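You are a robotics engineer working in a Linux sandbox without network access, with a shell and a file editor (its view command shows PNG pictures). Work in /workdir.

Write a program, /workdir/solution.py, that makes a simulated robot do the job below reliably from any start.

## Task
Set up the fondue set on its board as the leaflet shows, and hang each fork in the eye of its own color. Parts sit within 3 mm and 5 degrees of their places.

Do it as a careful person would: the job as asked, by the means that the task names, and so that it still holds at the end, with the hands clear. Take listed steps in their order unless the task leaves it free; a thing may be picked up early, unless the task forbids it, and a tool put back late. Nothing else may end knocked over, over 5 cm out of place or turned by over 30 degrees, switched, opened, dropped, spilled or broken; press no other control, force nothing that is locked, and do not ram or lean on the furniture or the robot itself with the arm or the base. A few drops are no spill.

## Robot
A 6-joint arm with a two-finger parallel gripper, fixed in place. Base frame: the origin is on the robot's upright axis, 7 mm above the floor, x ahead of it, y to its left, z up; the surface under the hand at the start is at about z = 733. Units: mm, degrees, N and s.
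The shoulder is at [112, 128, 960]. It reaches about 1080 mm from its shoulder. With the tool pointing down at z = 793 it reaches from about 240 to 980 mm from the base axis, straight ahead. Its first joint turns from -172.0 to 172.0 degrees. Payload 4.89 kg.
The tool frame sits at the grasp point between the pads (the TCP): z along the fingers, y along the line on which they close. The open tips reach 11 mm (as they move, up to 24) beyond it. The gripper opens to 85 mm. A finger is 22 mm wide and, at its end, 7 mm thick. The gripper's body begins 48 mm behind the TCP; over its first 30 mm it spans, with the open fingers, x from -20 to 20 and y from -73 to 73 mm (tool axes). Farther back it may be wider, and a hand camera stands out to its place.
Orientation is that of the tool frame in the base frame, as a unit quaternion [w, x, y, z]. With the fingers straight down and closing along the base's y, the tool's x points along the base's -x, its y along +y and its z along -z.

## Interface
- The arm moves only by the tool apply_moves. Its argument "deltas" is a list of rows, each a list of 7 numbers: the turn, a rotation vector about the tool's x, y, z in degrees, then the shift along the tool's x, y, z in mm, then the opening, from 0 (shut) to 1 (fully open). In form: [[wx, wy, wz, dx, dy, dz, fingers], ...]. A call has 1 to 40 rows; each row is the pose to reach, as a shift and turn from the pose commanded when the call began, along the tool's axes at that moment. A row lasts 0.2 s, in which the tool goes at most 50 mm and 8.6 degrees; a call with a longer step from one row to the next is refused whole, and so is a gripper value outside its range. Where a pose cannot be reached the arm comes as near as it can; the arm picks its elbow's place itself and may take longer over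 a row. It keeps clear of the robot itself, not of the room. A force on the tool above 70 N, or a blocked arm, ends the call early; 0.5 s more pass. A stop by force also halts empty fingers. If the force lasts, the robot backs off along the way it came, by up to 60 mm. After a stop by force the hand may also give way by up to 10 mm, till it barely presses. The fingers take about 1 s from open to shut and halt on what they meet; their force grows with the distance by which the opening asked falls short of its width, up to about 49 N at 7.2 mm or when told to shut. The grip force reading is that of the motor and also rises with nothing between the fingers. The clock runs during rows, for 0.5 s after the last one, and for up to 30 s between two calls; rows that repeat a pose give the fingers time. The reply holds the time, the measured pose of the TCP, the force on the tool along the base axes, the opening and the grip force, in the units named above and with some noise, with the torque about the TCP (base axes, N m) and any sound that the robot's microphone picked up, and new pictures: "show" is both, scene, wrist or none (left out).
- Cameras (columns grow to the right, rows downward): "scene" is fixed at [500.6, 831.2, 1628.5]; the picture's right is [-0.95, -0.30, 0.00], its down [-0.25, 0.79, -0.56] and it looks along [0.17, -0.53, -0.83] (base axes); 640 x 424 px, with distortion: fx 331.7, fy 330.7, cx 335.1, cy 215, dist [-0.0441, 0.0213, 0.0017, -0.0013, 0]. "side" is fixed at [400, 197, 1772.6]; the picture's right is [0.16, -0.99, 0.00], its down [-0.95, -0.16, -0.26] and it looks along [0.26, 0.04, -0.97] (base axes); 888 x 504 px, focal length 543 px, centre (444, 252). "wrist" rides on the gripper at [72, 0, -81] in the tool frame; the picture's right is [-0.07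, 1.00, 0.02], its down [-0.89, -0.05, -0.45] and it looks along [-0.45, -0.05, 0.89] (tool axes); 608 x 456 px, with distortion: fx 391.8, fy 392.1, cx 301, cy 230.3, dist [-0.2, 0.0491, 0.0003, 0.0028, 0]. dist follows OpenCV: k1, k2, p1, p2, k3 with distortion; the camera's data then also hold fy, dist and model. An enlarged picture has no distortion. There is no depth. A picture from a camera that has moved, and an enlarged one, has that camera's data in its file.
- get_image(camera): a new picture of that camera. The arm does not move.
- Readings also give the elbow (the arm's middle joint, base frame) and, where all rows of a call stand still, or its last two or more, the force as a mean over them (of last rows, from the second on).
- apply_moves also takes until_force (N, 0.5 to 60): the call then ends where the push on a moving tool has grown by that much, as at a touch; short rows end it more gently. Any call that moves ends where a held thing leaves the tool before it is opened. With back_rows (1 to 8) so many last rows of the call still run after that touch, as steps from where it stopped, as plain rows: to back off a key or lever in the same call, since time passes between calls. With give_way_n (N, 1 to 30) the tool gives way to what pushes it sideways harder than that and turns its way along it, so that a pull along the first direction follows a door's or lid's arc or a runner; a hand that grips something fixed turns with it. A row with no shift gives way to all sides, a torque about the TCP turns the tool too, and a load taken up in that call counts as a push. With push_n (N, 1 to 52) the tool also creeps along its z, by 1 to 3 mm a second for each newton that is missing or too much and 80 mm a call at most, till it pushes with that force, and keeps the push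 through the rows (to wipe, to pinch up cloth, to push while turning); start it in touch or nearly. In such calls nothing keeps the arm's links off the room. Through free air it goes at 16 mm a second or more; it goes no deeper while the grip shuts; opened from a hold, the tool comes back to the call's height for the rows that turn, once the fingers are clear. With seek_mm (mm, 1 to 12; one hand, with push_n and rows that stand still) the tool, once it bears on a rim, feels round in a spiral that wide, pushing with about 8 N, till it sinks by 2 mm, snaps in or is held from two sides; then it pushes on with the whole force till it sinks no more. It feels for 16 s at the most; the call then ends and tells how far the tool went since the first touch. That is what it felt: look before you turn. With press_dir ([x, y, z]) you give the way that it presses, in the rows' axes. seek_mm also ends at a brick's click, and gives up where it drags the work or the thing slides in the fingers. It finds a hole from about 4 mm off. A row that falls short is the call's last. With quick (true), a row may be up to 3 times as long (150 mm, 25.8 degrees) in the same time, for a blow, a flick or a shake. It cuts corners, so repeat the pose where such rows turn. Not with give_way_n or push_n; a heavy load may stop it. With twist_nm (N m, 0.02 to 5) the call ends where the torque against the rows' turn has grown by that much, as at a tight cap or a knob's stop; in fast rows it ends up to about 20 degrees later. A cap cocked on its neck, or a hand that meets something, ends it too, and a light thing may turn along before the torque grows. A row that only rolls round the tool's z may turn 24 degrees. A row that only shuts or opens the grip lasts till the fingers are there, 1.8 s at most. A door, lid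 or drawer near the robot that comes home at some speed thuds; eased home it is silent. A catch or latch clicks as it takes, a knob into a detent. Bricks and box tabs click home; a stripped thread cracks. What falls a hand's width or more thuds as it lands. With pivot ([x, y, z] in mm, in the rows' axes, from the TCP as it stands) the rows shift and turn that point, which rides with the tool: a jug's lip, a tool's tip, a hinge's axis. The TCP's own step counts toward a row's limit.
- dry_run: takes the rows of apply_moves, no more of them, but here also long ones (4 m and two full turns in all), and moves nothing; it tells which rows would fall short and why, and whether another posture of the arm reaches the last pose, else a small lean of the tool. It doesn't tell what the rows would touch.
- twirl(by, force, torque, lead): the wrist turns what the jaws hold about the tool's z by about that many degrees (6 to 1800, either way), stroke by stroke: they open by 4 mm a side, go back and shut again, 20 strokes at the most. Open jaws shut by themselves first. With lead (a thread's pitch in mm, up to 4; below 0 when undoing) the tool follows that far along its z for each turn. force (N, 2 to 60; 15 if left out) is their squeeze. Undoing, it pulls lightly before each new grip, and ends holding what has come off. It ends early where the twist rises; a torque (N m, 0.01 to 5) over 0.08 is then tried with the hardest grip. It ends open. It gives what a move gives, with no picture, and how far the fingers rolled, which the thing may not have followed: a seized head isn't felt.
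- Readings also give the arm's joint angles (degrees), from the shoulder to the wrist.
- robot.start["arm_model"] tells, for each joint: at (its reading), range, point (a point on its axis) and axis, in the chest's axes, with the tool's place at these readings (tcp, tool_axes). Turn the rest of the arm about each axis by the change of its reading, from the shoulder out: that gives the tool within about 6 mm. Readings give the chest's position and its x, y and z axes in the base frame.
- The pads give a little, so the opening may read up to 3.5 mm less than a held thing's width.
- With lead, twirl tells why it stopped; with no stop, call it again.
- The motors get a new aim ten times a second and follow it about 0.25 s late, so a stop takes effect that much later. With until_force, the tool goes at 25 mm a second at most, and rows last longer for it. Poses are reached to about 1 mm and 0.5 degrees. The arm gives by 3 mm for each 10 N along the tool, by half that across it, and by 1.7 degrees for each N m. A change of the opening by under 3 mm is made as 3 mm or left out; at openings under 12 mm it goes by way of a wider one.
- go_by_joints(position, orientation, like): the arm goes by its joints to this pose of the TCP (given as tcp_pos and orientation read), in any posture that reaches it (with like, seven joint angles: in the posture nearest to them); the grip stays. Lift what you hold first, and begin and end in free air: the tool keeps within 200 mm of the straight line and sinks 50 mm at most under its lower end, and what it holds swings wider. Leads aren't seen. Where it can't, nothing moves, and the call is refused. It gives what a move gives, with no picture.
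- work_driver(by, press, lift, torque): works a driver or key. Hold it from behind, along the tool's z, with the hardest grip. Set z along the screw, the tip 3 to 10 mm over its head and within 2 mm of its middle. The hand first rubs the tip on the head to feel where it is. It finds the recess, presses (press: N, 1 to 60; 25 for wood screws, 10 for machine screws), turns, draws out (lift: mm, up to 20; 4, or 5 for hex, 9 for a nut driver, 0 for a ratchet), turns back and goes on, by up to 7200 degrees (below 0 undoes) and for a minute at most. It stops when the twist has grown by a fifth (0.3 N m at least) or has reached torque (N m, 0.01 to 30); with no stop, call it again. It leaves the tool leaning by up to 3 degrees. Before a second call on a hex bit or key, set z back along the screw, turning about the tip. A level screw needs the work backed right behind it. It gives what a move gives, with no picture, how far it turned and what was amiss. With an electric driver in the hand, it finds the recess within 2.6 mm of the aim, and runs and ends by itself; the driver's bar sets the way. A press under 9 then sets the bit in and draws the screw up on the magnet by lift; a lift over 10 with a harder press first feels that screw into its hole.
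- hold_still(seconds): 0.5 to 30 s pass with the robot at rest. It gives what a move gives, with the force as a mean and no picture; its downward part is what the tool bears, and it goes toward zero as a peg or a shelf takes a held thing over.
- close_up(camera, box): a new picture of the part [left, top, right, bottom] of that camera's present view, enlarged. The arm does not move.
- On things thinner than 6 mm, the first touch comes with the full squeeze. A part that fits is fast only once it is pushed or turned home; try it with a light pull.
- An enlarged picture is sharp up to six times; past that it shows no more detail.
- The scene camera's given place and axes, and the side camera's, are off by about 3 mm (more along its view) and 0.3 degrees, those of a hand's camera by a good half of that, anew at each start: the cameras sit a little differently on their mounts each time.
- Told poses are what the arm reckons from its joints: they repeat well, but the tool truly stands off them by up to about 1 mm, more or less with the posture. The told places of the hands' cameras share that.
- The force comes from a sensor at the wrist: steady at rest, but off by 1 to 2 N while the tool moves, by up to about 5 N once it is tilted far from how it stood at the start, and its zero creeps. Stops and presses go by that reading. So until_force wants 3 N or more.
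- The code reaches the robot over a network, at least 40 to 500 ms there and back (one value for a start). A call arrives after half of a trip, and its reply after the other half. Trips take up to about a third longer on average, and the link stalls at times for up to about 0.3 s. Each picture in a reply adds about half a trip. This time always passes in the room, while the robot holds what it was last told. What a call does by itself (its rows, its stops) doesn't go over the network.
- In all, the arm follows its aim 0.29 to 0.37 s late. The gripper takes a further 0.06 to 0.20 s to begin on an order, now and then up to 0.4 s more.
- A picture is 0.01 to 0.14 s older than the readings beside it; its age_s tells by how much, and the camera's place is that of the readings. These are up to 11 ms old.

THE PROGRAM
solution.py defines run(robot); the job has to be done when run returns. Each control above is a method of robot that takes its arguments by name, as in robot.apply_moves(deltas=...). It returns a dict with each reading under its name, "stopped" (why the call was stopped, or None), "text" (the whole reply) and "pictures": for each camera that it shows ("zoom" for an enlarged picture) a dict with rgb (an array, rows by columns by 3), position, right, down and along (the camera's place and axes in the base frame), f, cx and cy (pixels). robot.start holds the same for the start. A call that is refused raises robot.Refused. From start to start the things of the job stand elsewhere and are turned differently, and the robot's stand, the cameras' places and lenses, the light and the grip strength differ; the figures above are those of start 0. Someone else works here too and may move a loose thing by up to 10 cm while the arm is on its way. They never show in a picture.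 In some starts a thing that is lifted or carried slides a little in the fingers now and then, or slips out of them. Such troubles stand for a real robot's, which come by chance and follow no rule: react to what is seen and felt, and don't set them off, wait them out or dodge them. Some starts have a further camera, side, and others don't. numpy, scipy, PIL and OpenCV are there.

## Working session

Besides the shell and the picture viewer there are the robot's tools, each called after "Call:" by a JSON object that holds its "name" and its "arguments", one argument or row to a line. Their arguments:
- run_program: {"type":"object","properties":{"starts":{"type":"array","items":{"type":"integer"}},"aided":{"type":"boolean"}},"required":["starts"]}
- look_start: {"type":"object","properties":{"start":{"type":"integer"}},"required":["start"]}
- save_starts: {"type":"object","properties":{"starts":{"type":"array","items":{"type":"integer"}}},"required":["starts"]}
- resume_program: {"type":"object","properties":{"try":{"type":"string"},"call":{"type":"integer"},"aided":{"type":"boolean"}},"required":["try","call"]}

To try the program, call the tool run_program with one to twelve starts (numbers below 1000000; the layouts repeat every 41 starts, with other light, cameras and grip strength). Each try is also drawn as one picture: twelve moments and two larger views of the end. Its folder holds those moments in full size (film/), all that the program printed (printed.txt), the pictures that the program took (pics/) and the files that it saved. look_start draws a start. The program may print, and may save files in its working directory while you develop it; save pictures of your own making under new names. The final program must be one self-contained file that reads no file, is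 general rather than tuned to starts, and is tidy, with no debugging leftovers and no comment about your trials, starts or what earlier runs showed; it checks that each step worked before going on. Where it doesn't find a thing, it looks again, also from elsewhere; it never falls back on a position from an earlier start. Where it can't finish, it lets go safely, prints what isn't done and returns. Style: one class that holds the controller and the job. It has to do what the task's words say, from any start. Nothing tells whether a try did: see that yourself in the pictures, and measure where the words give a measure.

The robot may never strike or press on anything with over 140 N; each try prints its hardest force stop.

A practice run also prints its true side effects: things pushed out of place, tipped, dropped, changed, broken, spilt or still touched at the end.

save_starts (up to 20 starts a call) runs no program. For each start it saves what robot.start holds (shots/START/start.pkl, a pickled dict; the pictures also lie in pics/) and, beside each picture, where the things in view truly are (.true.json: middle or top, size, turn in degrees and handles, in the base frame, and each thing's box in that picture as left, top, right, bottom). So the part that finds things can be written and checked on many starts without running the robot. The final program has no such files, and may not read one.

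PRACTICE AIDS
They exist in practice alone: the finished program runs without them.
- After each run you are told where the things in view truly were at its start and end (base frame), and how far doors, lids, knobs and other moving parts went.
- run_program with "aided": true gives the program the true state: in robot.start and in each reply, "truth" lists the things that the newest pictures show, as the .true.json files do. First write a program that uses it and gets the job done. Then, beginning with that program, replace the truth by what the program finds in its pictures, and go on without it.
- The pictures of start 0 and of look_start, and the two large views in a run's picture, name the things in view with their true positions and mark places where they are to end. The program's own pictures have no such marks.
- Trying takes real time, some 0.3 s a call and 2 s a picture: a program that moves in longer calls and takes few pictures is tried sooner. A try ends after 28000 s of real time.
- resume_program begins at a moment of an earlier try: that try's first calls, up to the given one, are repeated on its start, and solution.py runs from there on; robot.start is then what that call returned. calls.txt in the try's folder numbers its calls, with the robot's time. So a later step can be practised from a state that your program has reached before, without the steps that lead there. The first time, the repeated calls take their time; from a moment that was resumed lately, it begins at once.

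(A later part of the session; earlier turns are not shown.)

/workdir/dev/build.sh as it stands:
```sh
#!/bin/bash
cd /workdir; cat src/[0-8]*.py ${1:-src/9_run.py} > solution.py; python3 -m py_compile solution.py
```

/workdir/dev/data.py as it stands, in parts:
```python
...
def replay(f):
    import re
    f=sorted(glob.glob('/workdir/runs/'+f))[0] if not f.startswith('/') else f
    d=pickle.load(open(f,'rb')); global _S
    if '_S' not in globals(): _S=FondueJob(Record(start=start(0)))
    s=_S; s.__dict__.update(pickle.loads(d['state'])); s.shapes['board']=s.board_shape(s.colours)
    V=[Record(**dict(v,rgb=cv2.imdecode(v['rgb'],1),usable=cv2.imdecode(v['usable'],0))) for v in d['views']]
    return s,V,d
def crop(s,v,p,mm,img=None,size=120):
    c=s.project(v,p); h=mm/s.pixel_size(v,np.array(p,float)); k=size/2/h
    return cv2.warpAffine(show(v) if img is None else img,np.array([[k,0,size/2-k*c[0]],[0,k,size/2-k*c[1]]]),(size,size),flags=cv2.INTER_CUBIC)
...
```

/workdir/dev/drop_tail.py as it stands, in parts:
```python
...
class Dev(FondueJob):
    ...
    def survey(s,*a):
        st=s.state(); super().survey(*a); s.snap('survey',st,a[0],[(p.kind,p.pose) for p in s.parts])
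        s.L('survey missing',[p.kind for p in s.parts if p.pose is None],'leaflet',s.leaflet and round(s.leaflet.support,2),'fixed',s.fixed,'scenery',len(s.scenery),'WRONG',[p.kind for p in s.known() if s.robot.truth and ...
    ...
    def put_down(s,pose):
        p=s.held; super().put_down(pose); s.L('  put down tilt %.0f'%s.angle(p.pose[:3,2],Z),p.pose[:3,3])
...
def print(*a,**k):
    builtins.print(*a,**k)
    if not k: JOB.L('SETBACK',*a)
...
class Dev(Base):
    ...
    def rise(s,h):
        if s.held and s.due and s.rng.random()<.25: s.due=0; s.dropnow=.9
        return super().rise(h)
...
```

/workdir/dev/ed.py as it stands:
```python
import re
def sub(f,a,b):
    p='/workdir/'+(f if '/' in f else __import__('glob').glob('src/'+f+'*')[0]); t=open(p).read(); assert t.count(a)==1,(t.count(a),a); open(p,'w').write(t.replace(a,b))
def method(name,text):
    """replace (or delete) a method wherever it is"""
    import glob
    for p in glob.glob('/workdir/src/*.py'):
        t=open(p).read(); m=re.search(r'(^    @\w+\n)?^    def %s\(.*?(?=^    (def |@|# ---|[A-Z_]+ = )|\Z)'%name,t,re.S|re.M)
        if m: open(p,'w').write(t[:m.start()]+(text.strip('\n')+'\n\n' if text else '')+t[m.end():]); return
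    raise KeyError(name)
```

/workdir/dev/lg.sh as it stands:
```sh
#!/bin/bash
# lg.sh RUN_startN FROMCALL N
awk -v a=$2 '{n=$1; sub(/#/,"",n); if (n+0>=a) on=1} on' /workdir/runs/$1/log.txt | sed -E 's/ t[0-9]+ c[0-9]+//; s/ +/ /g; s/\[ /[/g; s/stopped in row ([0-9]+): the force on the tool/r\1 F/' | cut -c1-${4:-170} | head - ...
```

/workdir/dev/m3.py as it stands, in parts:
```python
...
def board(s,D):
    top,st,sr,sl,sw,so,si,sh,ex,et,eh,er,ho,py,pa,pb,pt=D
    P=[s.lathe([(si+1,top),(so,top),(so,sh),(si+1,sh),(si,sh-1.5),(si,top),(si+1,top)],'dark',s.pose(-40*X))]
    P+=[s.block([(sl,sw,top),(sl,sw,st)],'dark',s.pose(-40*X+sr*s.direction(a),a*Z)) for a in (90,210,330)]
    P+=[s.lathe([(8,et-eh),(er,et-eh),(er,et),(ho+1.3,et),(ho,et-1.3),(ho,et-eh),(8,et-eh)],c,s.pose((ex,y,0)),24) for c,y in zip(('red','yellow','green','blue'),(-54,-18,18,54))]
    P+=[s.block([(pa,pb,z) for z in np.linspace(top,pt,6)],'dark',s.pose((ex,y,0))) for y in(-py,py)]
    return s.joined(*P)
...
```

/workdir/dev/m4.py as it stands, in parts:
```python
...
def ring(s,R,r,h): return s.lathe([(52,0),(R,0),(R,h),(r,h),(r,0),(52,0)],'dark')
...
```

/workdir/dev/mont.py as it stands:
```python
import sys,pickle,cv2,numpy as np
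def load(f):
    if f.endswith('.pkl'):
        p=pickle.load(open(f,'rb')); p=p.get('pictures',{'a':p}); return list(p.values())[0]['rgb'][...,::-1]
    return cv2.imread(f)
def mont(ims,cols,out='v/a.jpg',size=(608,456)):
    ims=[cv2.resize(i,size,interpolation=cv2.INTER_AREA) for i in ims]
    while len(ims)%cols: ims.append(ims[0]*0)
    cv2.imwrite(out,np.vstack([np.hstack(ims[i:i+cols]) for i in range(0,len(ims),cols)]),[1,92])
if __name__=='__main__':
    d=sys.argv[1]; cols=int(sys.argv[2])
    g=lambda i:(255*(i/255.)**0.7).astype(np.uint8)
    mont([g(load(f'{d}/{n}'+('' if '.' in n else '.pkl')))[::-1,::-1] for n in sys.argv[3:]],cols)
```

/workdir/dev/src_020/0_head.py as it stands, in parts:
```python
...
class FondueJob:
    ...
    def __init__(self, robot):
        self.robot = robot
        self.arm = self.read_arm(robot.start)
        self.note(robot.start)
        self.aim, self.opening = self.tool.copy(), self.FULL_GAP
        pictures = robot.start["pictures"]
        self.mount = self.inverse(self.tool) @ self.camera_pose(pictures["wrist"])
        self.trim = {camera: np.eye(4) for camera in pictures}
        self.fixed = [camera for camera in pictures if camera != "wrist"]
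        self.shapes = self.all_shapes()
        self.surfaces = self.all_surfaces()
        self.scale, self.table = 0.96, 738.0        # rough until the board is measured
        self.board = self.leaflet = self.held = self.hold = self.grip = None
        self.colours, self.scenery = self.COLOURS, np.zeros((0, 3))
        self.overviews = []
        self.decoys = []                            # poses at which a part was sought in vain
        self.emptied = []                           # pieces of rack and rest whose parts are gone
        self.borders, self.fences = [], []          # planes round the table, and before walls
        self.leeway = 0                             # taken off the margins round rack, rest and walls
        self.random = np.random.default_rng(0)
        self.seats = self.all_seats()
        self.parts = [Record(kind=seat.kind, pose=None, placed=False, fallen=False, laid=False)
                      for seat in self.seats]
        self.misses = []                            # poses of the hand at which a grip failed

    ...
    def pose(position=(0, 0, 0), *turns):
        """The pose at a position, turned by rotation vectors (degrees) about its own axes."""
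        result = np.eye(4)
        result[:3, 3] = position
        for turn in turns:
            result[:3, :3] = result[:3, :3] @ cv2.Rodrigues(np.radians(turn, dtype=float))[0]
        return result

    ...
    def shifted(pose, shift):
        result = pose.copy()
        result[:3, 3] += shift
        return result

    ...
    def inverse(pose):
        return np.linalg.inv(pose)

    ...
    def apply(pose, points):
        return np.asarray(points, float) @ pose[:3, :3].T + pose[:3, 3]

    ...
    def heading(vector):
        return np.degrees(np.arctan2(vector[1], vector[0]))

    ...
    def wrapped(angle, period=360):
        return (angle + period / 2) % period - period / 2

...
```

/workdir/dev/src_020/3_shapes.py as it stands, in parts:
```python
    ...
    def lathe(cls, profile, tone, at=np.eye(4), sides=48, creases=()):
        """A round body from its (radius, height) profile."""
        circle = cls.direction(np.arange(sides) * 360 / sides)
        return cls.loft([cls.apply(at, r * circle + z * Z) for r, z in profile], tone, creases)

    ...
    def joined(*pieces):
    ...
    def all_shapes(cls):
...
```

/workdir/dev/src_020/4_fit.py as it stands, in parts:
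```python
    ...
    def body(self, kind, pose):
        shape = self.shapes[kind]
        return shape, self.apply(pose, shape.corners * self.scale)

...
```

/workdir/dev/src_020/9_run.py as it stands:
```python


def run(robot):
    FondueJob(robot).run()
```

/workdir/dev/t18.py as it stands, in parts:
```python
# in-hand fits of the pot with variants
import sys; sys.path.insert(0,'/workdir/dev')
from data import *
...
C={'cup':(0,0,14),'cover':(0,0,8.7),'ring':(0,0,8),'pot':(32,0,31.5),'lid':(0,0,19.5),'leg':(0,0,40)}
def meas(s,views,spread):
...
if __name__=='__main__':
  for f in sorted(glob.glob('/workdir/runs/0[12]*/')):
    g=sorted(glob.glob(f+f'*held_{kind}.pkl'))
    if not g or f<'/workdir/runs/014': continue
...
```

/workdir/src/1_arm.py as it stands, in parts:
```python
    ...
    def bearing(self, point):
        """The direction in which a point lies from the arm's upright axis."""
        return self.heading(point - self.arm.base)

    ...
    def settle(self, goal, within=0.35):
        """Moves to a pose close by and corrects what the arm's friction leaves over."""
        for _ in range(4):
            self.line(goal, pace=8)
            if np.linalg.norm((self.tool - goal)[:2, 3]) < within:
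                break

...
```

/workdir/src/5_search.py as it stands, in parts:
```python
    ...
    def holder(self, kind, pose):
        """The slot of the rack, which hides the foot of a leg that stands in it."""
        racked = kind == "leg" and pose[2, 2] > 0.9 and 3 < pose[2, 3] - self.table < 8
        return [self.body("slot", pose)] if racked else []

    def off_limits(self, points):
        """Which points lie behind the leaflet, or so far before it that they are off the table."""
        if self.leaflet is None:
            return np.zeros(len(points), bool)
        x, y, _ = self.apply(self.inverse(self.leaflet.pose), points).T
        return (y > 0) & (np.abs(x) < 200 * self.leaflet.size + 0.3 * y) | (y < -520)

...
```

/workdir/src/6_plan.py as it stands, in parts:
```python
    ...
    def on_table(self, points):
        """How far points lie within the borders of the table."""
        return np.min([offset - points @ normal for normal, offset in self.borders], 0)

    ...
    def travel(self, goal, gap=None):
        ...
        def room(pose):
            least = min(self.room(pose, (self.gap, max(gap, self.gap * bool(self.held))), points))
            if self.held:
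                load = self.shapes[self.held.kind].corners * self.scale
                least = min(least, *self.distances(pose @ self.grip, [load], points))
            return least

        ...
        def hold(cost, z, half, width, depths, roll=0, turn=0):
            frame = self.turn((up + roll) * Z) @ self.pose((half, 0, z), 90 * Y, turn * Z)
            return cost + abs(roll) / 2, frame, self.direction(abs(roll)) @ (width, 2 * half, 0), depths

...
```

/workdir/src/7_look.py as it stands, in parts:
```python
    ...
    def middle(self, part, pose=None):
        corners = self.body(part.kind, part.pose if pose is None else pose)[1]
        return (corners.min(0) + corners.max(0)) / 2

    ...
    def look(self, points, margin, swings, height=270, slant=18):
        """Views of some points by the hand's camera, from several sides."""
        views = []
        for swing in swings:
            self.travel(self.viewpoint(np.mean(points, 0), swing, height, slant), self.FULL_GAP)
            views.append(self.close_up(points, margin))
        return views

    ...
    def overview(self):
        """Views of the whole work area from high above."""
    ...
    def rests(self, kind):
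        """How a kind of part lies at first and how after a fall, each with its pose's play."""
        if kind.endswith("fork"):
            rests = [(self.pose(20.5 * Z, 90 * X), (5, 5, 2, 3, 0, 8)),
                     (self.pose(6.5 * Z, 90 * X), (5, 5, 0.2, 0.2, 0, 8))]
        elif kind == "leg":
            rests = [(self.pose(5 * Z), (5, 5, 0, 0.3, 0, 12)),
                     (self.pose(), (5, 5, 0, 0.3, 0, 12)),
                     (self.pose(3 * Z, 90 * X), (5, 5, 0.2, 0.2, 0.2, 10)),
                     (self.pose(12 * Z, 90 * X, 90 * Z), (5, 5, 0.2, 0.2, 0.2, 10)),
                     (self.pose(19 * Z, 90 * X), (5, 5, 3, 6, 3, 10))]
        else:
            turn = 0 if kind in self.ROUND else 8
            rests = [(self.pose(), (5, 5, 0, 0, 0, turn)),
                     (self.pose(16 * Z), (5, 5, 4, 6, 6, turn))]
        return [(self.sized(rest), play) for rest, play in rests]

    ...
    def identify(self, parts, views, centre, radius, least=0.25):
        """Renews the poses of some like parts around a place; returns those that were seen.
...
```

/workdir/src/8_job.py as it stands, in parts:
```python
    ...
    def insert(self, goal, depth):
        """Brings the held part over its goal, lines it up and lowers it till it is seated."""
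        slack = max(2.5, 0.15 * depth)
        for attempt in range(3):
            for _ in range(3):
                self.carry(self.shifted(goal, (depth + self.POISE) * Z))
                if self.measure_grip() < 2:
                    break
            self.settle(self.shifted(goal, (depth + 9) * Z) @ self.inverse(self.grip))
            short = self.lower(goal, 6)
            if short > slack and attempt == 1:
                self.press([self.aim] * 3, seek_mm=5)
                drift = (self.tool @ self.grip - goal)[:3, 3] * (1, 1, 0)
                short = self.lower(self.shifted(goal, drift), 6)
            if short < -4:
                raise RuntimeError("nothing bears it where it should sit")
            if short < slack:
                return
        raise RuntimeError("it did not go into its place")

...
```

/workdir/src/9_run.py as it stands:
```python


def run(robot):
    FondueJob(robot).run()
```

View /workdir/v/a.jpg

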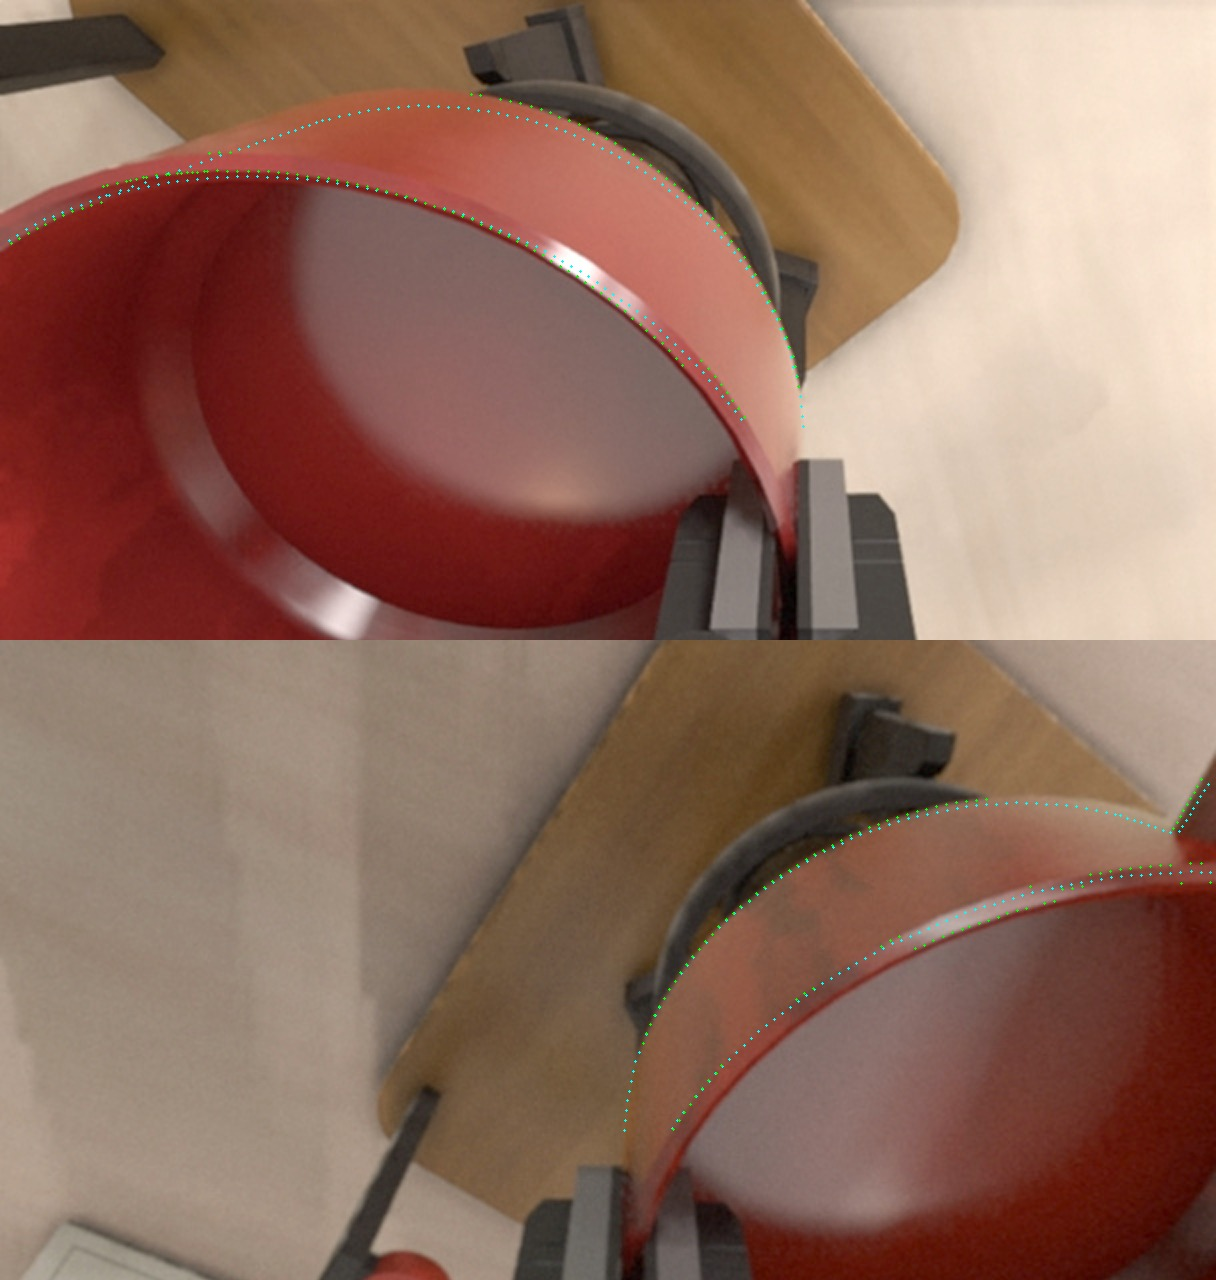

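```bash
cd /workdir && export OMP_NUM_THREADS=1 OPENBLAS_NUM_THREADS=1 && cat > /tmp/b.py <<'E'
import sys; sys.path.insert(0,'/workdir/dev'); sys.argv=['','pot',*sys.argv[1:]]
from t18 import *
import re
def pot(cr,r7=57.7):
    c=FondueJob
    bowl = [(0, 0), (47, 0), (49.3, 5), (55, 5), (60, 14), (60.5, 60.5), (59.6, 62), (r7, 62), (56.5, 60), (56, 12), (0, 10)]
    return c.joined(c.lathe(bowl,'red',creases=cr),c.all_shapes()['handle'])
VAR=eval(sys.argv[2]); R=[]
for f in sorted(glob.glob('/workdir/runs/0[12]*/')):
    g=sorted(glob.glob(f+f'*held_{kind}.pkl'))
    if not g or f<'/workdir/runs/015': continue
    s,V,d=replay(g[0]); T=[t for t in d['truth'] if t['name'].endswith(kind)][0]
    e0=np.array(re.findall(r'examine ring True.*?err\[(.*?)\]',open(f+'log.txt').read())[-1].split(),float)
    row=[]
    for cr,r7,sp in VAR:
        s.shapes['pot']=pot(cr,r7); b=meas(s,V,sp); row.append([100*b.support,*((s.apply(b.pose,np.array(C[kind])*s.scale)-T['centre']-e0)@s.tool[:3,:3])])
    R.append(row); print(f[-12:],*['| %2.0f %4.1f %4.1f %4.1f'%tuple(r) for r in row])
R=np.array(R); print(R.mean(0),R.std(0),sep='\n')
E
(timeout 570 python3 /tmp/b.py "[((5,),57.7,(1,.4,4,1,3,1)),((5,7),57.7,(1,.4,4,1,3,1)),((7,),57.7,(1,.4,4,1,3,1))]" > /tmp/o1 &  timeout 570 python3 /tmp/b.py "[((5,),57.7,(3,.4,4,1,3,1)),((5,7),57.7,(3,.4,4,1,3,1)),((5,7),57.2,(1,.4,4,1,3,1))]" > /tmp/o2; wait); paste /tmp/o1 <(cut -c13- /tmp/o2) | head -19; tail -6 /tmp/o1; tail -6 /tmp/o2
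```

```text
Traceback (most recent call last):
  File "/tmp/b.py", line 13, in <module>
    e0=np.array(re.findall(r'examine ring True.*?err\[(.*?)\]',open(f+'log.txt').read())[-1].split(),float)
                ~~~~~~~~~~~~~~~~~~~~~~~~~~~~~~~~~~~~~~~~~~~~~~~~~~~~~~~~~~~~~~~~~~~~~~~~^^^^
IndexError: list index out of range
Traceback (most recent call last):
  File "/tmp/b.py", line 13, in <module>
    e0=np.array(re.findall(r'examine ring True.*?err\[(.*?)\]',open(f+'log.txt').read())[-1].split(),float)
                ~~~~~~~~~~~~~~~~~~~~~~~~~~~~~~~~~~~~~~~~~~~~~~~~~~~~~~~~~~~~~~~~~~~~~~~~^^^^
IndexError: list index out of range
```

```bash
cd /workdir && export OMP_NUM_THREADS=1 OPENBLAS_NUM_THREADS=1 && sed -i "s/examine ring True/exam\\\\w* ring/" /tmp/b.py && grep -n "exam" /tmp/b.py && 
(timeout 570 python3 /tmp/b.py "[((5,),57.7,(1,.4,4,1,3,1)),((5,7),57.7,(1,.4,4,1,3,1)),((7,),57.7,(1,.4,4,1,3,1))]" > /tmp/o1 &  timeout 570 python3 /tmp/b.py "[((5,),57.7,(3,.4,4,1,3,1)),((5,7),57.7,(3,.4,4,1,3,1)),((5,7),57.2,(1,.4,4,1,3,1))]" > /tmp/o2; wait); paste /tmp/o1 <(cut -c13- /tmp/o2) | head -19; tail -6 /tmp/o1; tail -6 /tmp/o2
```

```text
13:    e0=np.array(re.findall(r'exam\w* ring.*?err\[(.*?)\]',open(f+'log.txt').read())[-1].split(),float)Traceback (most recent call last):
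  File "/tmp/b.py", line 13, in <module>
    e0=np.array(re.findall(r'exam\w* ring.*?err\[(.*?)\]',open(f+'log.txt').read())[-1].split(),float)
                ~~~~~~~~~~~~~~~~~~~~~~~~~~~~~~~~~~~~~~~~~~~~~~~~~~~~~~~~~~~~~~~~~~~^^^^
IndexError: list index out of range
Traceback (most recent call last):
  File "/tmp/b.py", line 13, in <module>
    e0=np.array(re.findall(r'exam\w* ring.*?err\[(.*?)\]',open(f+'log.txt').read())[-1].split(),float)
                ~~~~~~~~~~~~~~~~~~~~~~~~~~~~~~~~~~~~~~~~~~~~~~~~~~~~~~~~~~~~~~~~~~~^^^^
IndexError: list index out of range
```

```bash
cd /workdir && export OMP_NUM_THREADS=1 OPENBLAS_NUM_THREADS=1 && grep -h ring runs/015_start0/log.txt | cut -c1-150 | tail -3; python3 - <<'E'
t=open('/tmp/b.py').read()
t=t.replace("re.findall(r'exam\\w* ring.*?err\\[(.*?)\\]',open(f+'log.txt').read())[-1]","re.findall(r'board err\\[(.*?)\\]',open(f+'log.txt').read())[0]")
open('/tmp/b.py','w').write(t)
E
(timeout 570 python3 /tmp/b.py "[((5,),57.7,(1,.4,4,1,3,1)),((5,7),57.7,(1,.4,4,1,3,1)),((7,),57.7,(1,.4,4,1,3,1))]" > /tmp/o1 &  timeout 570 python3 /tmp/b.py "[((5,),57.7,(3,.4,4,1,3,1)),((5,7),57.7,(3,.4,4,1,3,1)),((5,7),57.2,(1,.4,4,1,3,1))]" > /tmp/o2; wait); paste /tmp/o1 <(cut -c13- /tmp/o2) | head -19; tail -6 /tmp/o1; tail -6 /tmp/o2
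```

```text
#174 t361 c32 FIND ring err[ 0.  -0.4  0.8] tilt 0.0/0 yaw 0/-106
#174 t361 c32   plan ring cost 0/3 tilt 0 gap 19
/015_start0/ | 65  1.2 -0.1  0.3 | 51  0.7 -0.5  0.5 | 56  0.4 -0.5  0.6	 | 66  0.9 -0.4  0.9 | 52  0.6 -0.4  0.3 | 48  0.9 -0.5  0.4
/015_start1/ | 74  1.2 -0.5 -1.2 | 56  1.1 -0.6 -0.9 | 50  0.6 -0.4  0.4	 | 74  1.2 -0.5 -1.2 | 56  1.2 -0.5 -1.2 | 57  1.1 -0.5 -1.1
015_start24/ | 64  0.3  0.6 -0.0 | 52  0.4  0.6  0.0 | 52  0.1  0.7  0.6	 | 64  0.2  0.6  0.0 | 54  0.3  0.6  0.2 | 43  0.5  0.7  0.2
017_start22/ | 65  0.2 -0.8  1.4 | 54  0.3 -1.3  2.8 | 62  0.3 -1.2  2.8	 | 65  0.3 -0.3  1.3 | 54  0.3 -1.3  2.8 | 50  0.3 -1.1  2.1
/017_start6/ | 68  0.0 -0.6  0.0 | 60  0.2 -0.6 -0.9 | 54 -0.1 -0.4  0.0	 | 68  0.0 -0.6  0.0 | 60  0.2 -0.6 -0.9 | 53  0.3 -0.5 -1.1
019_start10/ | 74  1.8  0.2 -1.4 | 51  1.7  0.2 -1.1 | 64  1.5 -0.2 -0.4	 | 74  2.0  0.3 -1.6 | 51  2.0  0.3 -1.4 | 52  1.7  0.2 -1.1
020_start12/ | 55 -0.8 -0.2 -0.2 | 48 -0.7 -0.2 -0.2 | 49 -0.4  0.2  0.9	 | 55 -0.8 -0.2 -0.2 | 48 -0.7 -0.2 -0.2 | 47 -0.7 -0.2 -0.3
020_start13/ | 31 -1.1  0.5 -0.6 | 33 -1.3  0.3  1.3 | 42 -1.0  0.1  1.3	 | 38 -1.3  0.1  2.0 | 37 -1.3  0.0  2.1 | 33 -1.3  0.3  1.0
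020_start15/ | 68 -0.1  0.1  0.7 | 57 -0.0  0.1  0.7 | 62  0.2  0.3  1.0	 | 68 -0.1  0.1  0.7 | 57 -0.0  0.1  0.7 | 54 -0.5 -0.2 -0.7
020_start17/ | 70  0.9 -0.3  0.4 | 60  0.9 -0.3  0.4 | 64  0.9 -0.3  0.3	 | 70  0.9 -0.3  0.4 | 60  0.9 -0.3  0.4 | 59  0.8 -0.4  0.4
020_start18/ | 61  0.7 -0.8  0.3 | 48  1.2 -0.8 -1.7 | 44  0.5 -0.6 -0.2	 | 60  0.8 -0.8  0.2 | 48  1.2 -0.8 -1.7 | 48  1.2 -0.8 -1.7
020_start19/ | 44  1.8 -0.0  0.1 | 39  1.4 -0.2  0.3 | 30  1.4 -0.0  7.8	 | 45  1.6 -0.1  0.2 | 38  1.5 -0.2  0.2 | 33  2.0 -0.1  0.1
020_start22/ | 75  0.4 -0.8 -0.1 | 56 -0.1 -0.6  1.1 | 72  0.2 -0.4  0.9	 | 78  0.3 -0.8  0.0 | 58  0.5 -0.6 -0.2 | 55  0.7 -0.5 -0.7
020_start23/ | 60 -0.4 -1.5 -0.6 | 49 -0.4 -1.5 -0.6 | 50 -0.4 -1.6 -0.6	 | 60 -0.4 -1.5 -0.6 | 49 -0.4 -1.5 -0.6 | 47 -0.4 -1.6 -0.6
/020_start3/ | 57 -2.2 -1.0  0.7 | 49 -2.2 -1.0  0.9 | 48 -2.1 -1.0  0.9	 | 57 -2.2 -1.0  0.7 | 49 -2.2 -1.0  0.9 | 48 -2.2 -1.0  0.9
/020_start6/ | 64 -0.0 -0.9 -0.3 | 55  0.2 -0.8 -1.2 | 58  0.2 -0.8 -1.2	 | 64 -0.0 -0.9 -0.3 | 55  0.2 -0.8 -1.2 | 50  0.3 -0.9 -1.5
022_start14/ | 65  1.3  0.4 -3.4 | 55  0.6 -0.5  1.1 | 65  0.5 -0.7  1.3	 | 67  1.9  0.8 -3.8 | 58  1.2 -0.1  1.0 | 61  0.8 -0.8  0.8
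022_start16/ | 54  0.6  0.5  0.3 | 43  1.0  0.9 -1.4 | 43  0.9  0.6  0.3	 | 55  0.5  0.6  0.4 | 43  1.0  0.9 -1.4 | 42  1.0  0.9 -1.4
022_start20/ | 65  0.7  1.5  0.7 | 58  0.6  1.3  0.7 | 68  1.4  1.3 -2.1	 | 67  0.9  1.6 -0.4 | 63  0.8  1.7 -0.4 | 41  0.7  1.6  0.7
[[62.12  0.33 -0.19 -0.15]
 [51.27  0.3  -0.29  0.09]
 [54.39  0.26 -0.26  0.76]]
[[10.47  0.98  0.7   1.  ]
 [ 6.95  0.92  0.71  1.11]
 [10.28  0.85  0.67  1.95]]
[[62.95  0.34 -0.17 -0.06]
 [52.19  0.38 -0.24 -0.04]
 [48.41  0.38 -0.28 -0.19]]
[[9.77 1.02 0.71 1.2 ]
 [7.1  0.97 0.75 1.16]
 [7.52 1.   0.74 1.02]]
```

```bash
cd /workdir && python3 - <<'E'
import sys; sys.path.insert(0,'dev')
from ed import *
sub('8','''        slack = max(2.5, 0.15 * depth)
        for attempt in range(3):''','''        taken = self.grip
        for attempt in range(3):''')
sub('8','''                    break
            self.settle(self.shifted(goal, (depth + 9) * Z)''','''                    break
            doubt = max((self.tool @ (self.grip - taken))[2, 3], 0)     # nothing slides upward
            slack = min(2.5 + doubt + attempt, 5.5)
            self.settle(self.shifted(goal, (depth + 9) * Z)''')
sub('8','''        if self.held:
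            self.put_down(self.hold.pick)
        self.rise(self.HOVER)''','''        if self.held:
            self.misses.append(self.hold.pick)
            self.put_down(self.hold.pick)
        self.rise(self.HOVER)''')
E
dev/lg.sh 022_start11 150 60 190
```

```text
#152 take [87.9] err[-0.9 -0.1 1.9] tilt 0.0/0 yaw 98/98 gap 22.8/22.7 [-0.1 0.2 1.5]
#154 DROP leg 15 27 from [828.7 81. 952.9]
#154 SETBACK leg: it has slipped out of the fingers
#159 track [85] False
#183 FIND leg err[-0.3 -0.3 2. ] tilt 89.6/90 yaw 61/117
#187 examine cover True True [88, 84] off [-0.3 0.3 0.3] err[0. -0.2 1.9] tilt 0.0/0 yaw -0/-10
#193 FIND leg err[0.2 -0.3 1.7] tilt 90.1/90 yaw 1/117
#193 drag False [0. 0. 0.]
#199 FIND leg err[-0.4 -0.5 2.5] tilt 90.0/90 yaw 28/117
#199 plan leg None
#199 lay aside
#199 plan leg None
#199 plan leg cost 17/61 tilt 5 gap 20
#206 take [67.] err[-0.1 -0.2 2.5] tilt 90.0/90 yaw 28/25 gap 5.6/5.7 [-0.1 0.4 0.3]
 #209 stop r16 F [0.1, 0.2, 0.5] gap 5.6 tcp [603.0, 332.7, 774.2]
#211 put down tilt 90 [593. 331. 749.4]
#217 FIND leg err[-0.7 -0.6 1.8] tilt 90.0/90 yaw 57/-170
#217 plan leg cost 5/5 tilt 35 gap 20
#227 take [76.5] err[-0.3 -0.8 1.8] tilt 90.0/90 yaw 57/93 gap 5.6/5.7 [-0. 1.5 1.3]
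#232 held slid 0.9 [83, 83, 75, 65, 66, 72] prior err[-0.3 -0.1 3.1] tilt 0.4/4 yaw -179/1 post err[0.1 -0.4 2.9] tilt 0.6/4 yaw -179/1
 #237 stop r7 F [-0.5, -0.3, -2.5] gap 5.6 tcp [782.1, 206.7, 836.5]
#237 lower short 19.4 xy [0.9 0.6] F [-0.5 -0.3 -2.5]
#241 held slid 0.3 [83, 86] prior err[0.1 -1. 3.6] tilt 0.1/3 yaw -179/1 post err[0.2 -1.2 3.4] tilt 0.1/3 yaw -180/1
 #246 stop r7 F [-0.2, 0.0, -0.9] gap 5.6 tcp [781.7, 205.9, 836.8]
#246 lower short 19.5 xy [0.2 -0. ] F [-0.2 0. -0.9]
 #247 stop stopped in row 3: it sank and bears again, or is held from two sides; the commanded pose is now the measured one [-1.5, -0.9, -0.2] gap 5.6 tcp [782.0, 207.1, 818.5]
#247 press [0.3 1.2 -18.3] tilt 56 [-0.8 -0.9 1.1]
 #248 stop r3 F [0.5, -0.5, -0.7] gap 5.6 tcp [782.3, 207.0, 818.7]
#248 lower short 1.4 xy [-0.1 0.2] F [0.5 -0.5 -0.7]
#254 examine leg True True [99, 99] off [-0.4 0.3 0. ] err[0.1 -0.2 1.3] tilt 0.5/0 yaw -178/2
#258 FIND leg err[-0.1 0.4 1.9] tilt 0.1/0 yaw 98/98
#258 plan leg cost 0/4 tilt 0 gap 37
#268 take [85.2] err[-0.3 -0.7 1.9] tilt 0.1/0 yaw 98/98 gap 22.8/22.7 [-0.6 0.4 0.7]
#270 DROP leg 11 30 from [822.6 -49.4 952. ]
#270 SETBACK leg: it has slipped out of the fingers
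#275 track [77] False
#305 survey missing [] leaflet 0.8 fixed ['scene', 'side'] scenery 11156 WRONG ['leg']
#309 FIND leg err[-0.6 -0.2 1.9] tilt 0.0/0 yaw -82/98
#313 examine leg True True [87, 95] off [-0.4 0.2 0.1] err[-0.1 -0.2 1.3] tilt 0.8/0 yaw -178/2
#317 FIND leg err[-0.6 -0.6 1.9] tilt 0.0/0 yaw -82/98
#317 plan leg cost 0/4 tilt 0 gap 37
#324 take [94.2] err[-0.8 -0.6 1.9] tilt 0.0/0 yaw -82/98 gap 22.8/22.7 [-0.1 0.1 0.7]
#329 held slid 0.4 [88, 100] prior err[-0.4 -0.3 1.5] tilt 0.2/0 yaw -59/121 post err[-0.2 -0.3 1.5] tilt 0.2/0 yaw -59/121
 #331 stop r14 F [-0.1, 0.8, 1.5] gap 22.8 tcp [734.1, 247.8, 824.3]
#331 lower short 0.3 xy [-0.2 0.2] F [-0.1 0.8 1.5]
#337 examine leg True True [87, 87] off [0.4 0.4 -0. ] err[-0.5 -0.3 1.3] tilt 0.5/0 yaw -59/121
#449 survey missing [] leaflet 0.8 fixed ['scene', 'side'] scenery 11156 WRONG ['leg']
#459 SETBACK Giving up: the leg was not found
#460 SETBACK Not done: leg, ring, pot, lid, blue fork, green fork, yellow fork, red fork
#460 end
```

```bash
cd /workdir && export OMP_NUM_THREADS=1 OPENBLAS_NUM_THREADS=1 && dev/build.sh dev/off_tail.py; cat src/5_search.py; cat > /tmp/b.py <<'E'
import sys; sys.path.insert(0,'/workdir/dev')
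from data import *
s,V,d=replay('022_start11/459*find_leg.pkl')
print([ (t['centre'],t['tilt'],t['yaw']) for t in d['truth'] if t['name'].endswith('leg')], s.table)
ims=[crop(s,v,np.array([771,118,762.]),75,(255*(v.rgb[...,::-1]/255)**.7).astype(np.uint8),300) for v in V]
ims=[i for i in ims if i[150,150].sum()>0][-8:]; ims+=[ims[0]*0]*(8-len(ims))
cv2.imwrite('/workdir/v/a.jpg',np.vstack([np.hstack(ims[:4]),np.hstack(ims[4:])]))
s,V,d=replay('022_start11/449*survey.pkl'); print([p[:3,3].round() for p in s.decoys])
E
python3 /tmp/b.py
```

```text
    # ------------------------------------------------------------------ finding things in views

    def probes(self, kind, upright=True):
        """Groups of (tone, wanted, points): where a thing shows a tone and where it does not."""
        def circle(radius, height, count=12):
            return radius * self.direction(np.arange(count) * 360 / count + 15) + height * Z

        grid = self.box_corners
        if kind.endswith("fork"):
            colour = kind.split()[0]
            return [(colour, True, grid((0, -3, 3), (0,), (28, 5, 16, 40, 51))),
                    (colour, False, grid((-16, 16), (0,), (10, 28, 46))),
                    (colour, False, grid((0,), (0,), (-10, -14))),
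                    (colour, False, grid((0,), (0,), (66, 70))),
                    ("edge", True, grid((0,), (0,), range(-70, -15, 9)))]
        if kind == "leg" and not upright:
            return [("dark", True, grid((0, -9, 9), (0,), (68, 56, 44))),
                    ("dark", True, grid((0, -9, 9), (0,), (4, 16, 28))),
                    ("dark", False, grid((-19, 19), (0,), (8, 40, 72))),
                    ("dark", False, grid((0, -9, 9), (0,), (-7, 87)))]
        if kind == "eyes":
            return [(colour, wanted, eye + circle(radius, 0, 8))
                    for wanted, radius in ((True, 9.5), (False, 22))
                    for colour, eye in zip(self.colours, self.EYES)]
        if kind == "leaflet":
            def sheet(*spots):
                return [(u, v * 0.5, v * 0.866) for u, v in spots]
            return [("red", True, sheet((88, 60), (88, 34), (77, 48), (102, 48))),
                    ("red", True, sheet((-107, 72), (-54, 146), (43, 152))),
                    ("wood", True, sheet((123, 68), (123, 28), (67, 74), (-162, 212), (-96, 24))),
                    ("light", True, sheet((25, 56), (175, 48), (-25, 48), (-167, 48), (167, 80),
                                          (40, 18), (163, 24), (-15, 160), (-150, 162)))]
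        return {
            "board": [("wood", True, grid((10, -105, 50), (0, -70, 70), (16,))),
                      ("wood", False, np.r_[grid((-90, 0, 90), (-115, 115), (0,)),
                                            grid((-150, 150), (-50, 50), (0,))]),
                      ("vivid", True, [eye + x * X for eye in self.EYES for x in (-8, 8)]),
                      ("dark", True, [self.SEAT + r * self.direction(angle) + 28 * Z
                                      for angle in self.SOCKETS for r in (44, 52, 60)])],
            "cup": [("edge", True, circle(25.5, 28, 20)), ("edge", False, circle(52, 16)),
                    ("black", False, circle(21, 22)), ("vivid", False, circle(18, 22))],
            "cover": [("dark", True, circle(23, 17)), ("light", True, circle(3, 17, 4)),
                      ("dark", False, circle(36, 12))],
            "ring": [("dark", True, circle(52, 8, 20)), ("dark", False, circle(36, 8)),
                     ("dark", False, circle(68, 8))],
            "pot": [("red", True, circle(56, 55)), ("red", False, circle(84, 50)),
                    ("red", True, grid((80, 95, 108, 118), (0,), (50,))),
                    ("red", False, grid((100, 115), (-22, 22), (50,)))],
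            "lid": [("dark", True, circle(5, 33, 4)), ("red", True, circle(55, 10)),
                    ("red", False, circle(70, 9))],
            "leg": [("black", True, grid((0, -9, 9), (0,), (66, 52))),
                    ("dark", True, grid((0, -9, 9), (0,), (38, 24))),
                    ("black", False, grid((-20, 20), (0,), (50, 75))),
                    ("black", False, grid((-6, 6), (-12, 12), (78,))),
                    ("black", False, grid((-9, 9), (0,), (92,)))]}[kind]

    def anchored(self, kind, rest, size):
        """The place of the first probe of a thing that lies as in rest, and all probes from there."""
        probes = [(tone, wanted, self.apply(rest, np.multiply(points, size)))
                  for tone, wanted, points in self.probes(kind, rest[2, 2] > 0.7)]
        anchor = probes[0][2][0]
        return anchor, [(tone, wanted, points - anchor) for tone, wanted, points in probes]

    def rate(self, views, probes, spots, turns=np.eye(3)):
        """How well the probes match with a thing at each spot and turn (a matrix), from 0 to 1."""
        scores = np.ones(len(spots))
        for tone, wanted, points in probes:
            live = scores > 0.1
            places = spots[live, None] + points @ (turns.T if turns.ndim == 2 else turns[live].swapaxes(1, 2))
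            hits = seen = 0
            for view in views:
                pixels = self.project(view, places)
                usable = self.sample(view.usable, pixels)
                match = self.sample(self.tone_map(view, tone), pixels)
                hits = hits + ((match if wanted else 1 - match) * usable).sum(1)
                seen = seen + usable.sum(1)
            scores[live] *= hits / np.maximum(seen, 0.7 * len(points))
            scores[~live] = 0
        return scores

    def showing(self, views, tone, spots, least):
        """The spots at which the views show a tone."""
        return np.concatenate([some[self.rate(views, [(tone, True, np.zeros((1, 3)))], some) > least]
                               for some in np.array_split(spots, len(spots) // 50000 + 1)])

    @staticmethod
    def matrices(turns):
        return Rotation.from_rotvec(turns, degrees=True).as_matrix()

    def scan(self, views, kind, rest, centre, radius, size=None):
        """The likeliest poses, with their scores, of a thing that lies on the table as in rest."""
        grid = {"board": 8, "leaflet": 10, "pot": 6, "lid": 5, "cup": 2}.get(kind, 3)
        stride = 360 if kind in self.ROUND else 4 if kind in ("board", "eyes", "leaflet") else 10
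        anchor, probes = self.anchored(kind, rest, size or self.scale)
        steps = np.arange(-radius, radius + grid, grid)
        spots = np.meshgrid(centre[0] + steps, centre[1] + steps, self.table + anchor[2])
        spots = np.stack(spots, -1).reshape(-1, 3)
        spots = spots[np.abs(np.hypot(*(spots - self.arm.base)[:, :2].T) - 750) < 470]
        if size is None:
            spots = spots[(np.hypot(*(spots - centre)[:, :2].T) < radius) & ~self.off_limits(spots)]
        spots = self.showing(views, probes[0][0], spots, 0.4)
        turns = np.arange(0, 360, stride)
        table = np.array([self.rate(views, probes, spots, self.matrices(a * Z)) for a in turns])
        scores, turns = table.max(0), turns[table.argmax(0)]
        around = self.box_corners(*[np.linspace(-1, 1, 7)] * 3)
        found = []
        count, apart = (18, 9) if kind == "leg" and rest[2, 2] > 0.7 else (6, 12 + 3 * grid)
        if kind == "cup":                       # its probes also answer to other things
            count += radius // 35
        while len(found) < count and len(spots) and scores.max() > 0.1:
            best = scores.argmax()
            near = spots[best] + around * (grid, grid, 0)
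            swung = turns[best] * Z + around * (0, 0, stride % 360)
            fine = self.rate(views, probes, near, self.matrices(swung))
            weights = (fine / fine.max()) ** 20
            pose = self.pose(np.average(near, 0, weights), np.average(swung, 0, weights))
            found.append((fine.max(), pose @ self.pose(-anchor) @ rest))
            scores[np.linalg.norm(spots - spots[best], axis=1) < apart] = 0
        return sorted(found, key=lambda item: -item[0])

    def rummage(self, views, kind, centre, radius):
        """The likeliest poses, with their scores, of a part that may lie at any height and slant."""
        slim = kind.endswith(self.SLIM)
        rest = self.turn(90 * slim * X)
        anchor, probes = self.anchored(kind, rest, self.scale)
        spots = self.random.uniform((-radius, -radius, 0), (radius, radius, 200), (20 * radius ** 2, 3))
        spots += (*centre[:2], self.table)
        spots = spots[(np.hypot(*(spots - centre)[:, :2].T) < radius) & ~self.off_limits(spots)]
        spots = self.showing(views, probes[0][0], spots, 0.55)
        if not len(spots):
            return []
        spots = self.random.choice(spots, 60000)
        turns = (self.matrices(self.random.uniform(0, 360, spots.shape) * Z)
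                 @ self.matrices(self.random.standard_t(2, spots.shape) * (25, 20, 0)))
        best = np.argsort(-self.rate(views, probes, spots, turns))[:300]
        spots, turns = spots[best], turns[best]
        for spread in np.geomspace(5, 0.7, 10):
            moves = self.random.normal(0, spread, (2, 30, 3)) * (np.arange(30) > 0)[:, None]
            spots = (spots[:, None] + moves[0]).reshape(-1, 3)
            turns = (turns[:, None] @ self.matrices(2.5 * moves[1])).reshape(-1, 3, 3)
            scores = self.rate(views, probes, spots, turns)
            best = np.arange(0, len(spots), 30) + scores.reshape(-1, 30).argmax(1)
            spots, turns, scores = spots[best], turns[best], scores[best]
        middles, found = spots - turns @ anchor, []
        while len(found) < 8 and scores.max() > 0.15:
            best = scores.argmax()
            pose = self.pose(middles[best])
            pose[:3, :3] = turns[best]
            found.append((0.85 * scores[best], pose @ rest))
            scores[np.linalg.norm(middles - middles[best], axis=1) < 7] = 0
        return found

    def veiled(self, view, kind, bodies):
        """The view as the probes of a kind see it when they make little of the known bodies."""
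        labels, maps = self.paint(view, view.pose, bodies), {}
        width = int(3 * view.lens[0, 0] / abs(view.pose[2, 3] - self.table)) | 1
        for tone, _, _ in self.probes(kind):
            shade = {"black": "dark", "light": "steel"}.get(tone, tone)
            alike = labels > 0 if tone == "edge" else labels == self.TONES.index(shade)
            veil = cv2.dilate(alike.astype(np.float32), np.ones((width, width)))
            maps[tone] = self.tone_map(view, tone) * (1 - 0.6 * veil)
        return Record(**{**vars(view), "maps": maps})

    def detect(self, views, kind, spots, spread, others):
        """Fits of a kind of part to likely spots, given as (score, pose), each with a new score."""
        found = []
        for score, pose in spots:
            fit = self.fit(views, kind, pose, spread, (6, 4, 3, 2, 1),
                           others + self.holder(kind, pose),
                           self.pose(pose[:3, 3], self.heading(pose[:3, 0]) * Z))
            fit.match, fit.score = score, score * fit.support ** 2
            found.append(fit)
        return found

    def holder(self, kind, pose):
        """The slot of the rack, which hides the foot of a leg that stands in it."""
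        racked = kind == "leg" and pose[2, 2] > 0.9 and 3 < pose[2, 3] - self.table < 8
        return [self.body("slot", pose)] if racked else []

    def off_limits(self, points):
        """Which points lie behind the leaflet, or so far before it that they are off the table."""
        if self.leaflet is None:
            return np.zeros(len(points), bool)
        x, y, _ = self.apply(self.inverse(self.leaflet.pose), points).T
        return (y > 0) & (np.abs(x) < 200 * self.leaflet.size + 0.3 * y) | (y < -520)

    def fit_sized(self, views, kind, pose, size, spread, reaches, trim=(0, 0)):
        """Fits a thing's place, heading and size; with trim, also the camera's place and aim."""
        shape = self.shapes[kind]

        def unpack(values):
            return (pose @ self.pose(values[:3], values[3] * Z), size + values[4],
                    self.pose(values[5:8], values[8:]))

        def model(values):
            place, scale, change = unpack(values)
            return self.apply(place, shape.corners * scale), [view.pose @ change for view in views]

        spread = np.r_[spread, np.repeat(trim, 3)]
        result = self.adjust(views, shape, model, spread, reaches)
        result.pose, result.size, result.trim = unpack(result.values)
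        return result

    def spot_leaflet(self, views):
        found = [(score, size, pose) for size in (0.96, 1.01, 1.06, 1.11)
                 for score, pose in self.scan(views, "leaflet", np.eye(4), self.board[:3, 3], 450,
                                              size)[:1] if score > 0.25]
        fits = [(score, self.fit_sized(views, "leaflet", pose, size, (15, 15, 0, 5, 0.06),
                                       (10, 6, 4, 2))) for score, size, pose in found]
        return max(fits, key=lambda item: item[0] * item[1].support, default=(0, None))[1]

    def spot_board(self, view, centre, radius):
        fits = [self.fit_sized([view], "board", pose, self.scale, (8, 8, 2, 4, 0.02),
                               (10, 6, 4, 2, 1.5))
                for _, pose in self.scan([view], "board", np.eye(4), centre, radius)[:3]]
        return max((fit for fit in fits if fit.support > 0.6), key=lambda fit: fit.support,
                   default=None)

    def read_eyes(self, views):
        """The colours of the eyes, in the order of EYES."""
        ring = 9.5 * self.direction(np.arange(0, 360, 30))

        def match(eye, colour):
            points = self.apply(self.board, (eye + ring) * self.scale)
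            return sum(self.sample(self.tone_map(view, colour), self.project(view, points)).mean()
                       for view in views)

        return max(itertools.permutations(self.COLOURS),
                   key=lambda order: sum(map(match, self.EYES, order)))

[([808.0, 207.0, 789.0], 0, 2.0), ([771.0, 118.0, 762.0], 90, 22.0), ([734.0, 248.0, 789.0], 0, 121.0)] 737.3001510036021
[array([837.,  49., 932.]), array([823., -49., 737.]), array([844., 792., 742.]), array([985., 862., 753.]), array([1052.,  971.,  920.]), array([1076., 1142.,  927.]), array([1060.,  986.,  918.]), array([1061., 1089.,  925.]), array([1073., 1048.,  914.]), array([1090., 1159.,  921.])]
```

View /workdir/v/a.jpg

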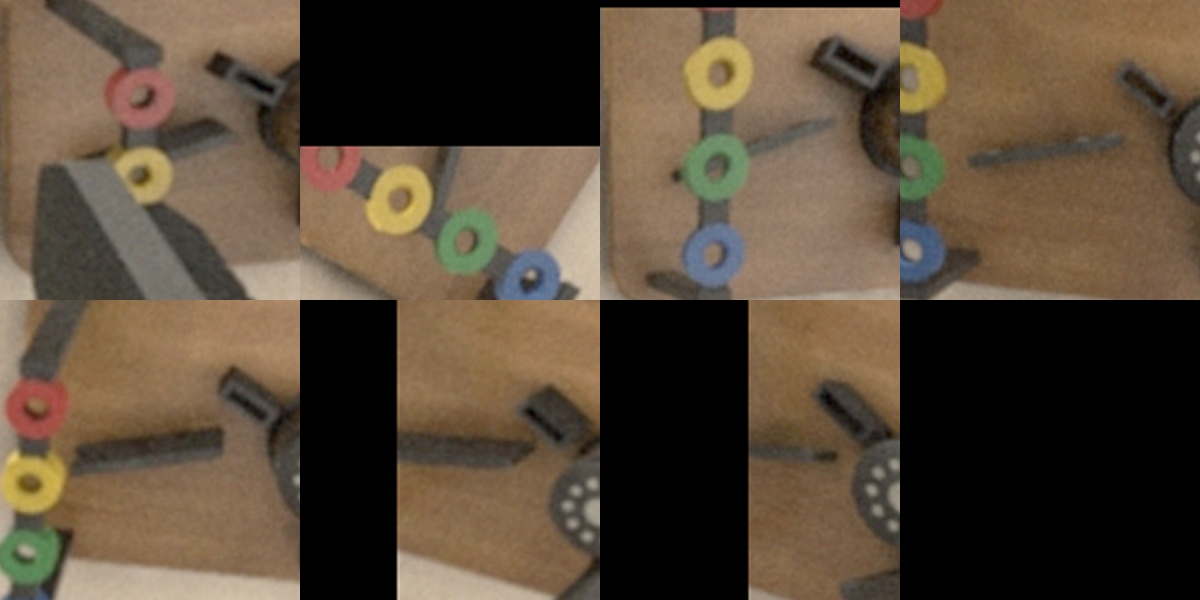

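```bash
cd /workdir && export OMP_NUM_THREADS=1 OPENBLAS_NUM_THREADS=1 && python3 - <<'E'
import sys; sys.path.insert(0,'dev')
from ed import *
method('off_limits','''    def off_limits(self, points):
        """Which points lie off the table or behind the leaflet."""
        off = self.on_table(points) < -40 if self.borders else np.zeros(len(points), bool)
        if self.leaflet:
            x, y, _ = self.apply(self.inverse(self.leaflet.pose), points).T
            off |= (y > 0) & (np.abs(x) < 200 * self.leaflet.size + 0.3 * y) | (y < -520)
        return off
''')
sub('7','''                     (self.pose(19 * Z, 90 * X), (5, 5, 3, 6, 3, 10))]''','''                     (self.pose(19 * Z, 90 * X), (5, 5, 3, 6, 3, 10)),
                     (self.pose(28 * Z, 90 * X, 90 * Z), (5, 5, 1, 1, 1, 10))]''')
method('find','''    def search(self, part, count):
        """Seeks a missing part: by turns where it was missed, around the board and everywhere."""
        part.fallen, centre = True, (part.missed, self.board[:3, 3], None)[count % 3]
        if centre is None:
            self.survey(self.overview())
        else:
            swings = self.random.uniform(-12, 12) + np.array([50, 0, -50])
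            self.identify([part], self.look([centre], 300, swings, 360, 24), centre, 220, 0.4)

    def confirm(self, part):
        """Looks closely at a part; returns whether it was seen well, where it was thought to be."""
        kind, least = part.kind, 0.58 if part.kind == "leg" else 0.45
        centre, corners = self.middle(part), self.body(kind, part.pose)[1]
        swings, slant, margin, radius = np.array([-30, 30]), 18, 40, 60
        if self.holder(kind, part.pose):
            across = self.wrapped(self.heading(part.pose[:, 0]) - self.bearing(centre), 180)
            swings, margin, radius = swings + 0.7 * across, 75, 90
        elif part.fallen:
            swings, slant = self.random.uniform(-12, 12) + np.array([-60, 0, 60]), 26
        views = self.look(corners, margin, swings, slant=slant)
        seen = self.identify(self.loose(kind, part.fallen), views, centre, radius, least)
        if not any(other is part for other in seen):
            self.decoys.append(part.pose)
            part.pose, part.fallen = None, True
            part.missed = centre if part.missed is None else part.missed
            return False
        for other in self.SEARCH_ORDER:
            if other != kind and other.split()[-1] == kind.split()[-1]:
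                self.identify(self.loose(other, False), views, centre, 75, least)
        return np.linalg.norm(self.middle(part) - centre) < 0.6 * margin

    def find(self, kind):
        """A loose part of a kind, whose pose has just been measured; fallen ones come first."""
        loose, searches = self.loose(kind, False, True), 0
        for _ in range(24):
            known = [part for part in loose if part.pose is not None]
            lost = [part for part in loose if part.pose is None and (part.fallen or not known)]
            if lost and (searches < 3 or not known):
                self.search(lost[0], searches)
                searches += 1
                continue
            part = min(known, key=lambda part: (not part.fallen, np.hypot(*part.pose[:2, 3])))
            if self.confirm(part):
                part.missed = None
                return part
        raise LookupError(f"the {kind} was not found")
''')
sub('0','''        self.parts = [Record(kind=seat.kind, pose=None, placed=False, fallen=False, laid=False)
                      for seat in self.seats]''','''        self.parts = [Record(kind=seat.kind, pose=None, missed=None, placed=False, fallen=False,
                             laid=False) for seat in self.seats]''')
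E
dev/build.sh dev/off_tail.py; tail -5 src/7_look.py; cat > /tmp/b.py <<'E'
import sys; sys.path.insert(0,'/workdir/dev')
from data import *
for n in ('305','449'):
    s,V,d=replay(f'022_start11/{n}*survey.pkl'); s.survey(V); print([s.middle(p).round() for p in s.known() if p.kind=='leg' and not p.placed],[round(s.on_table(p[:3,3])) for p in s.decoys])
E
python3 /tmp/b.py
```

```text
            if self.confirm(part):
                part.missed = None
                return part
        raise LookupError(f"the {kind} was not found")

[array([ 837., -279.,  780.]), array([770., 117., 764.])] [141, 153]
[array([771., 117., 764.])] [141, 153, -290, -363, -474, -645, -488, -592, -551, -663]
```

```bash
cd /workdir && dev/build.sh dev/log_tail.py && cp -r src dev/src_023 && echo built
```

```text
built
```

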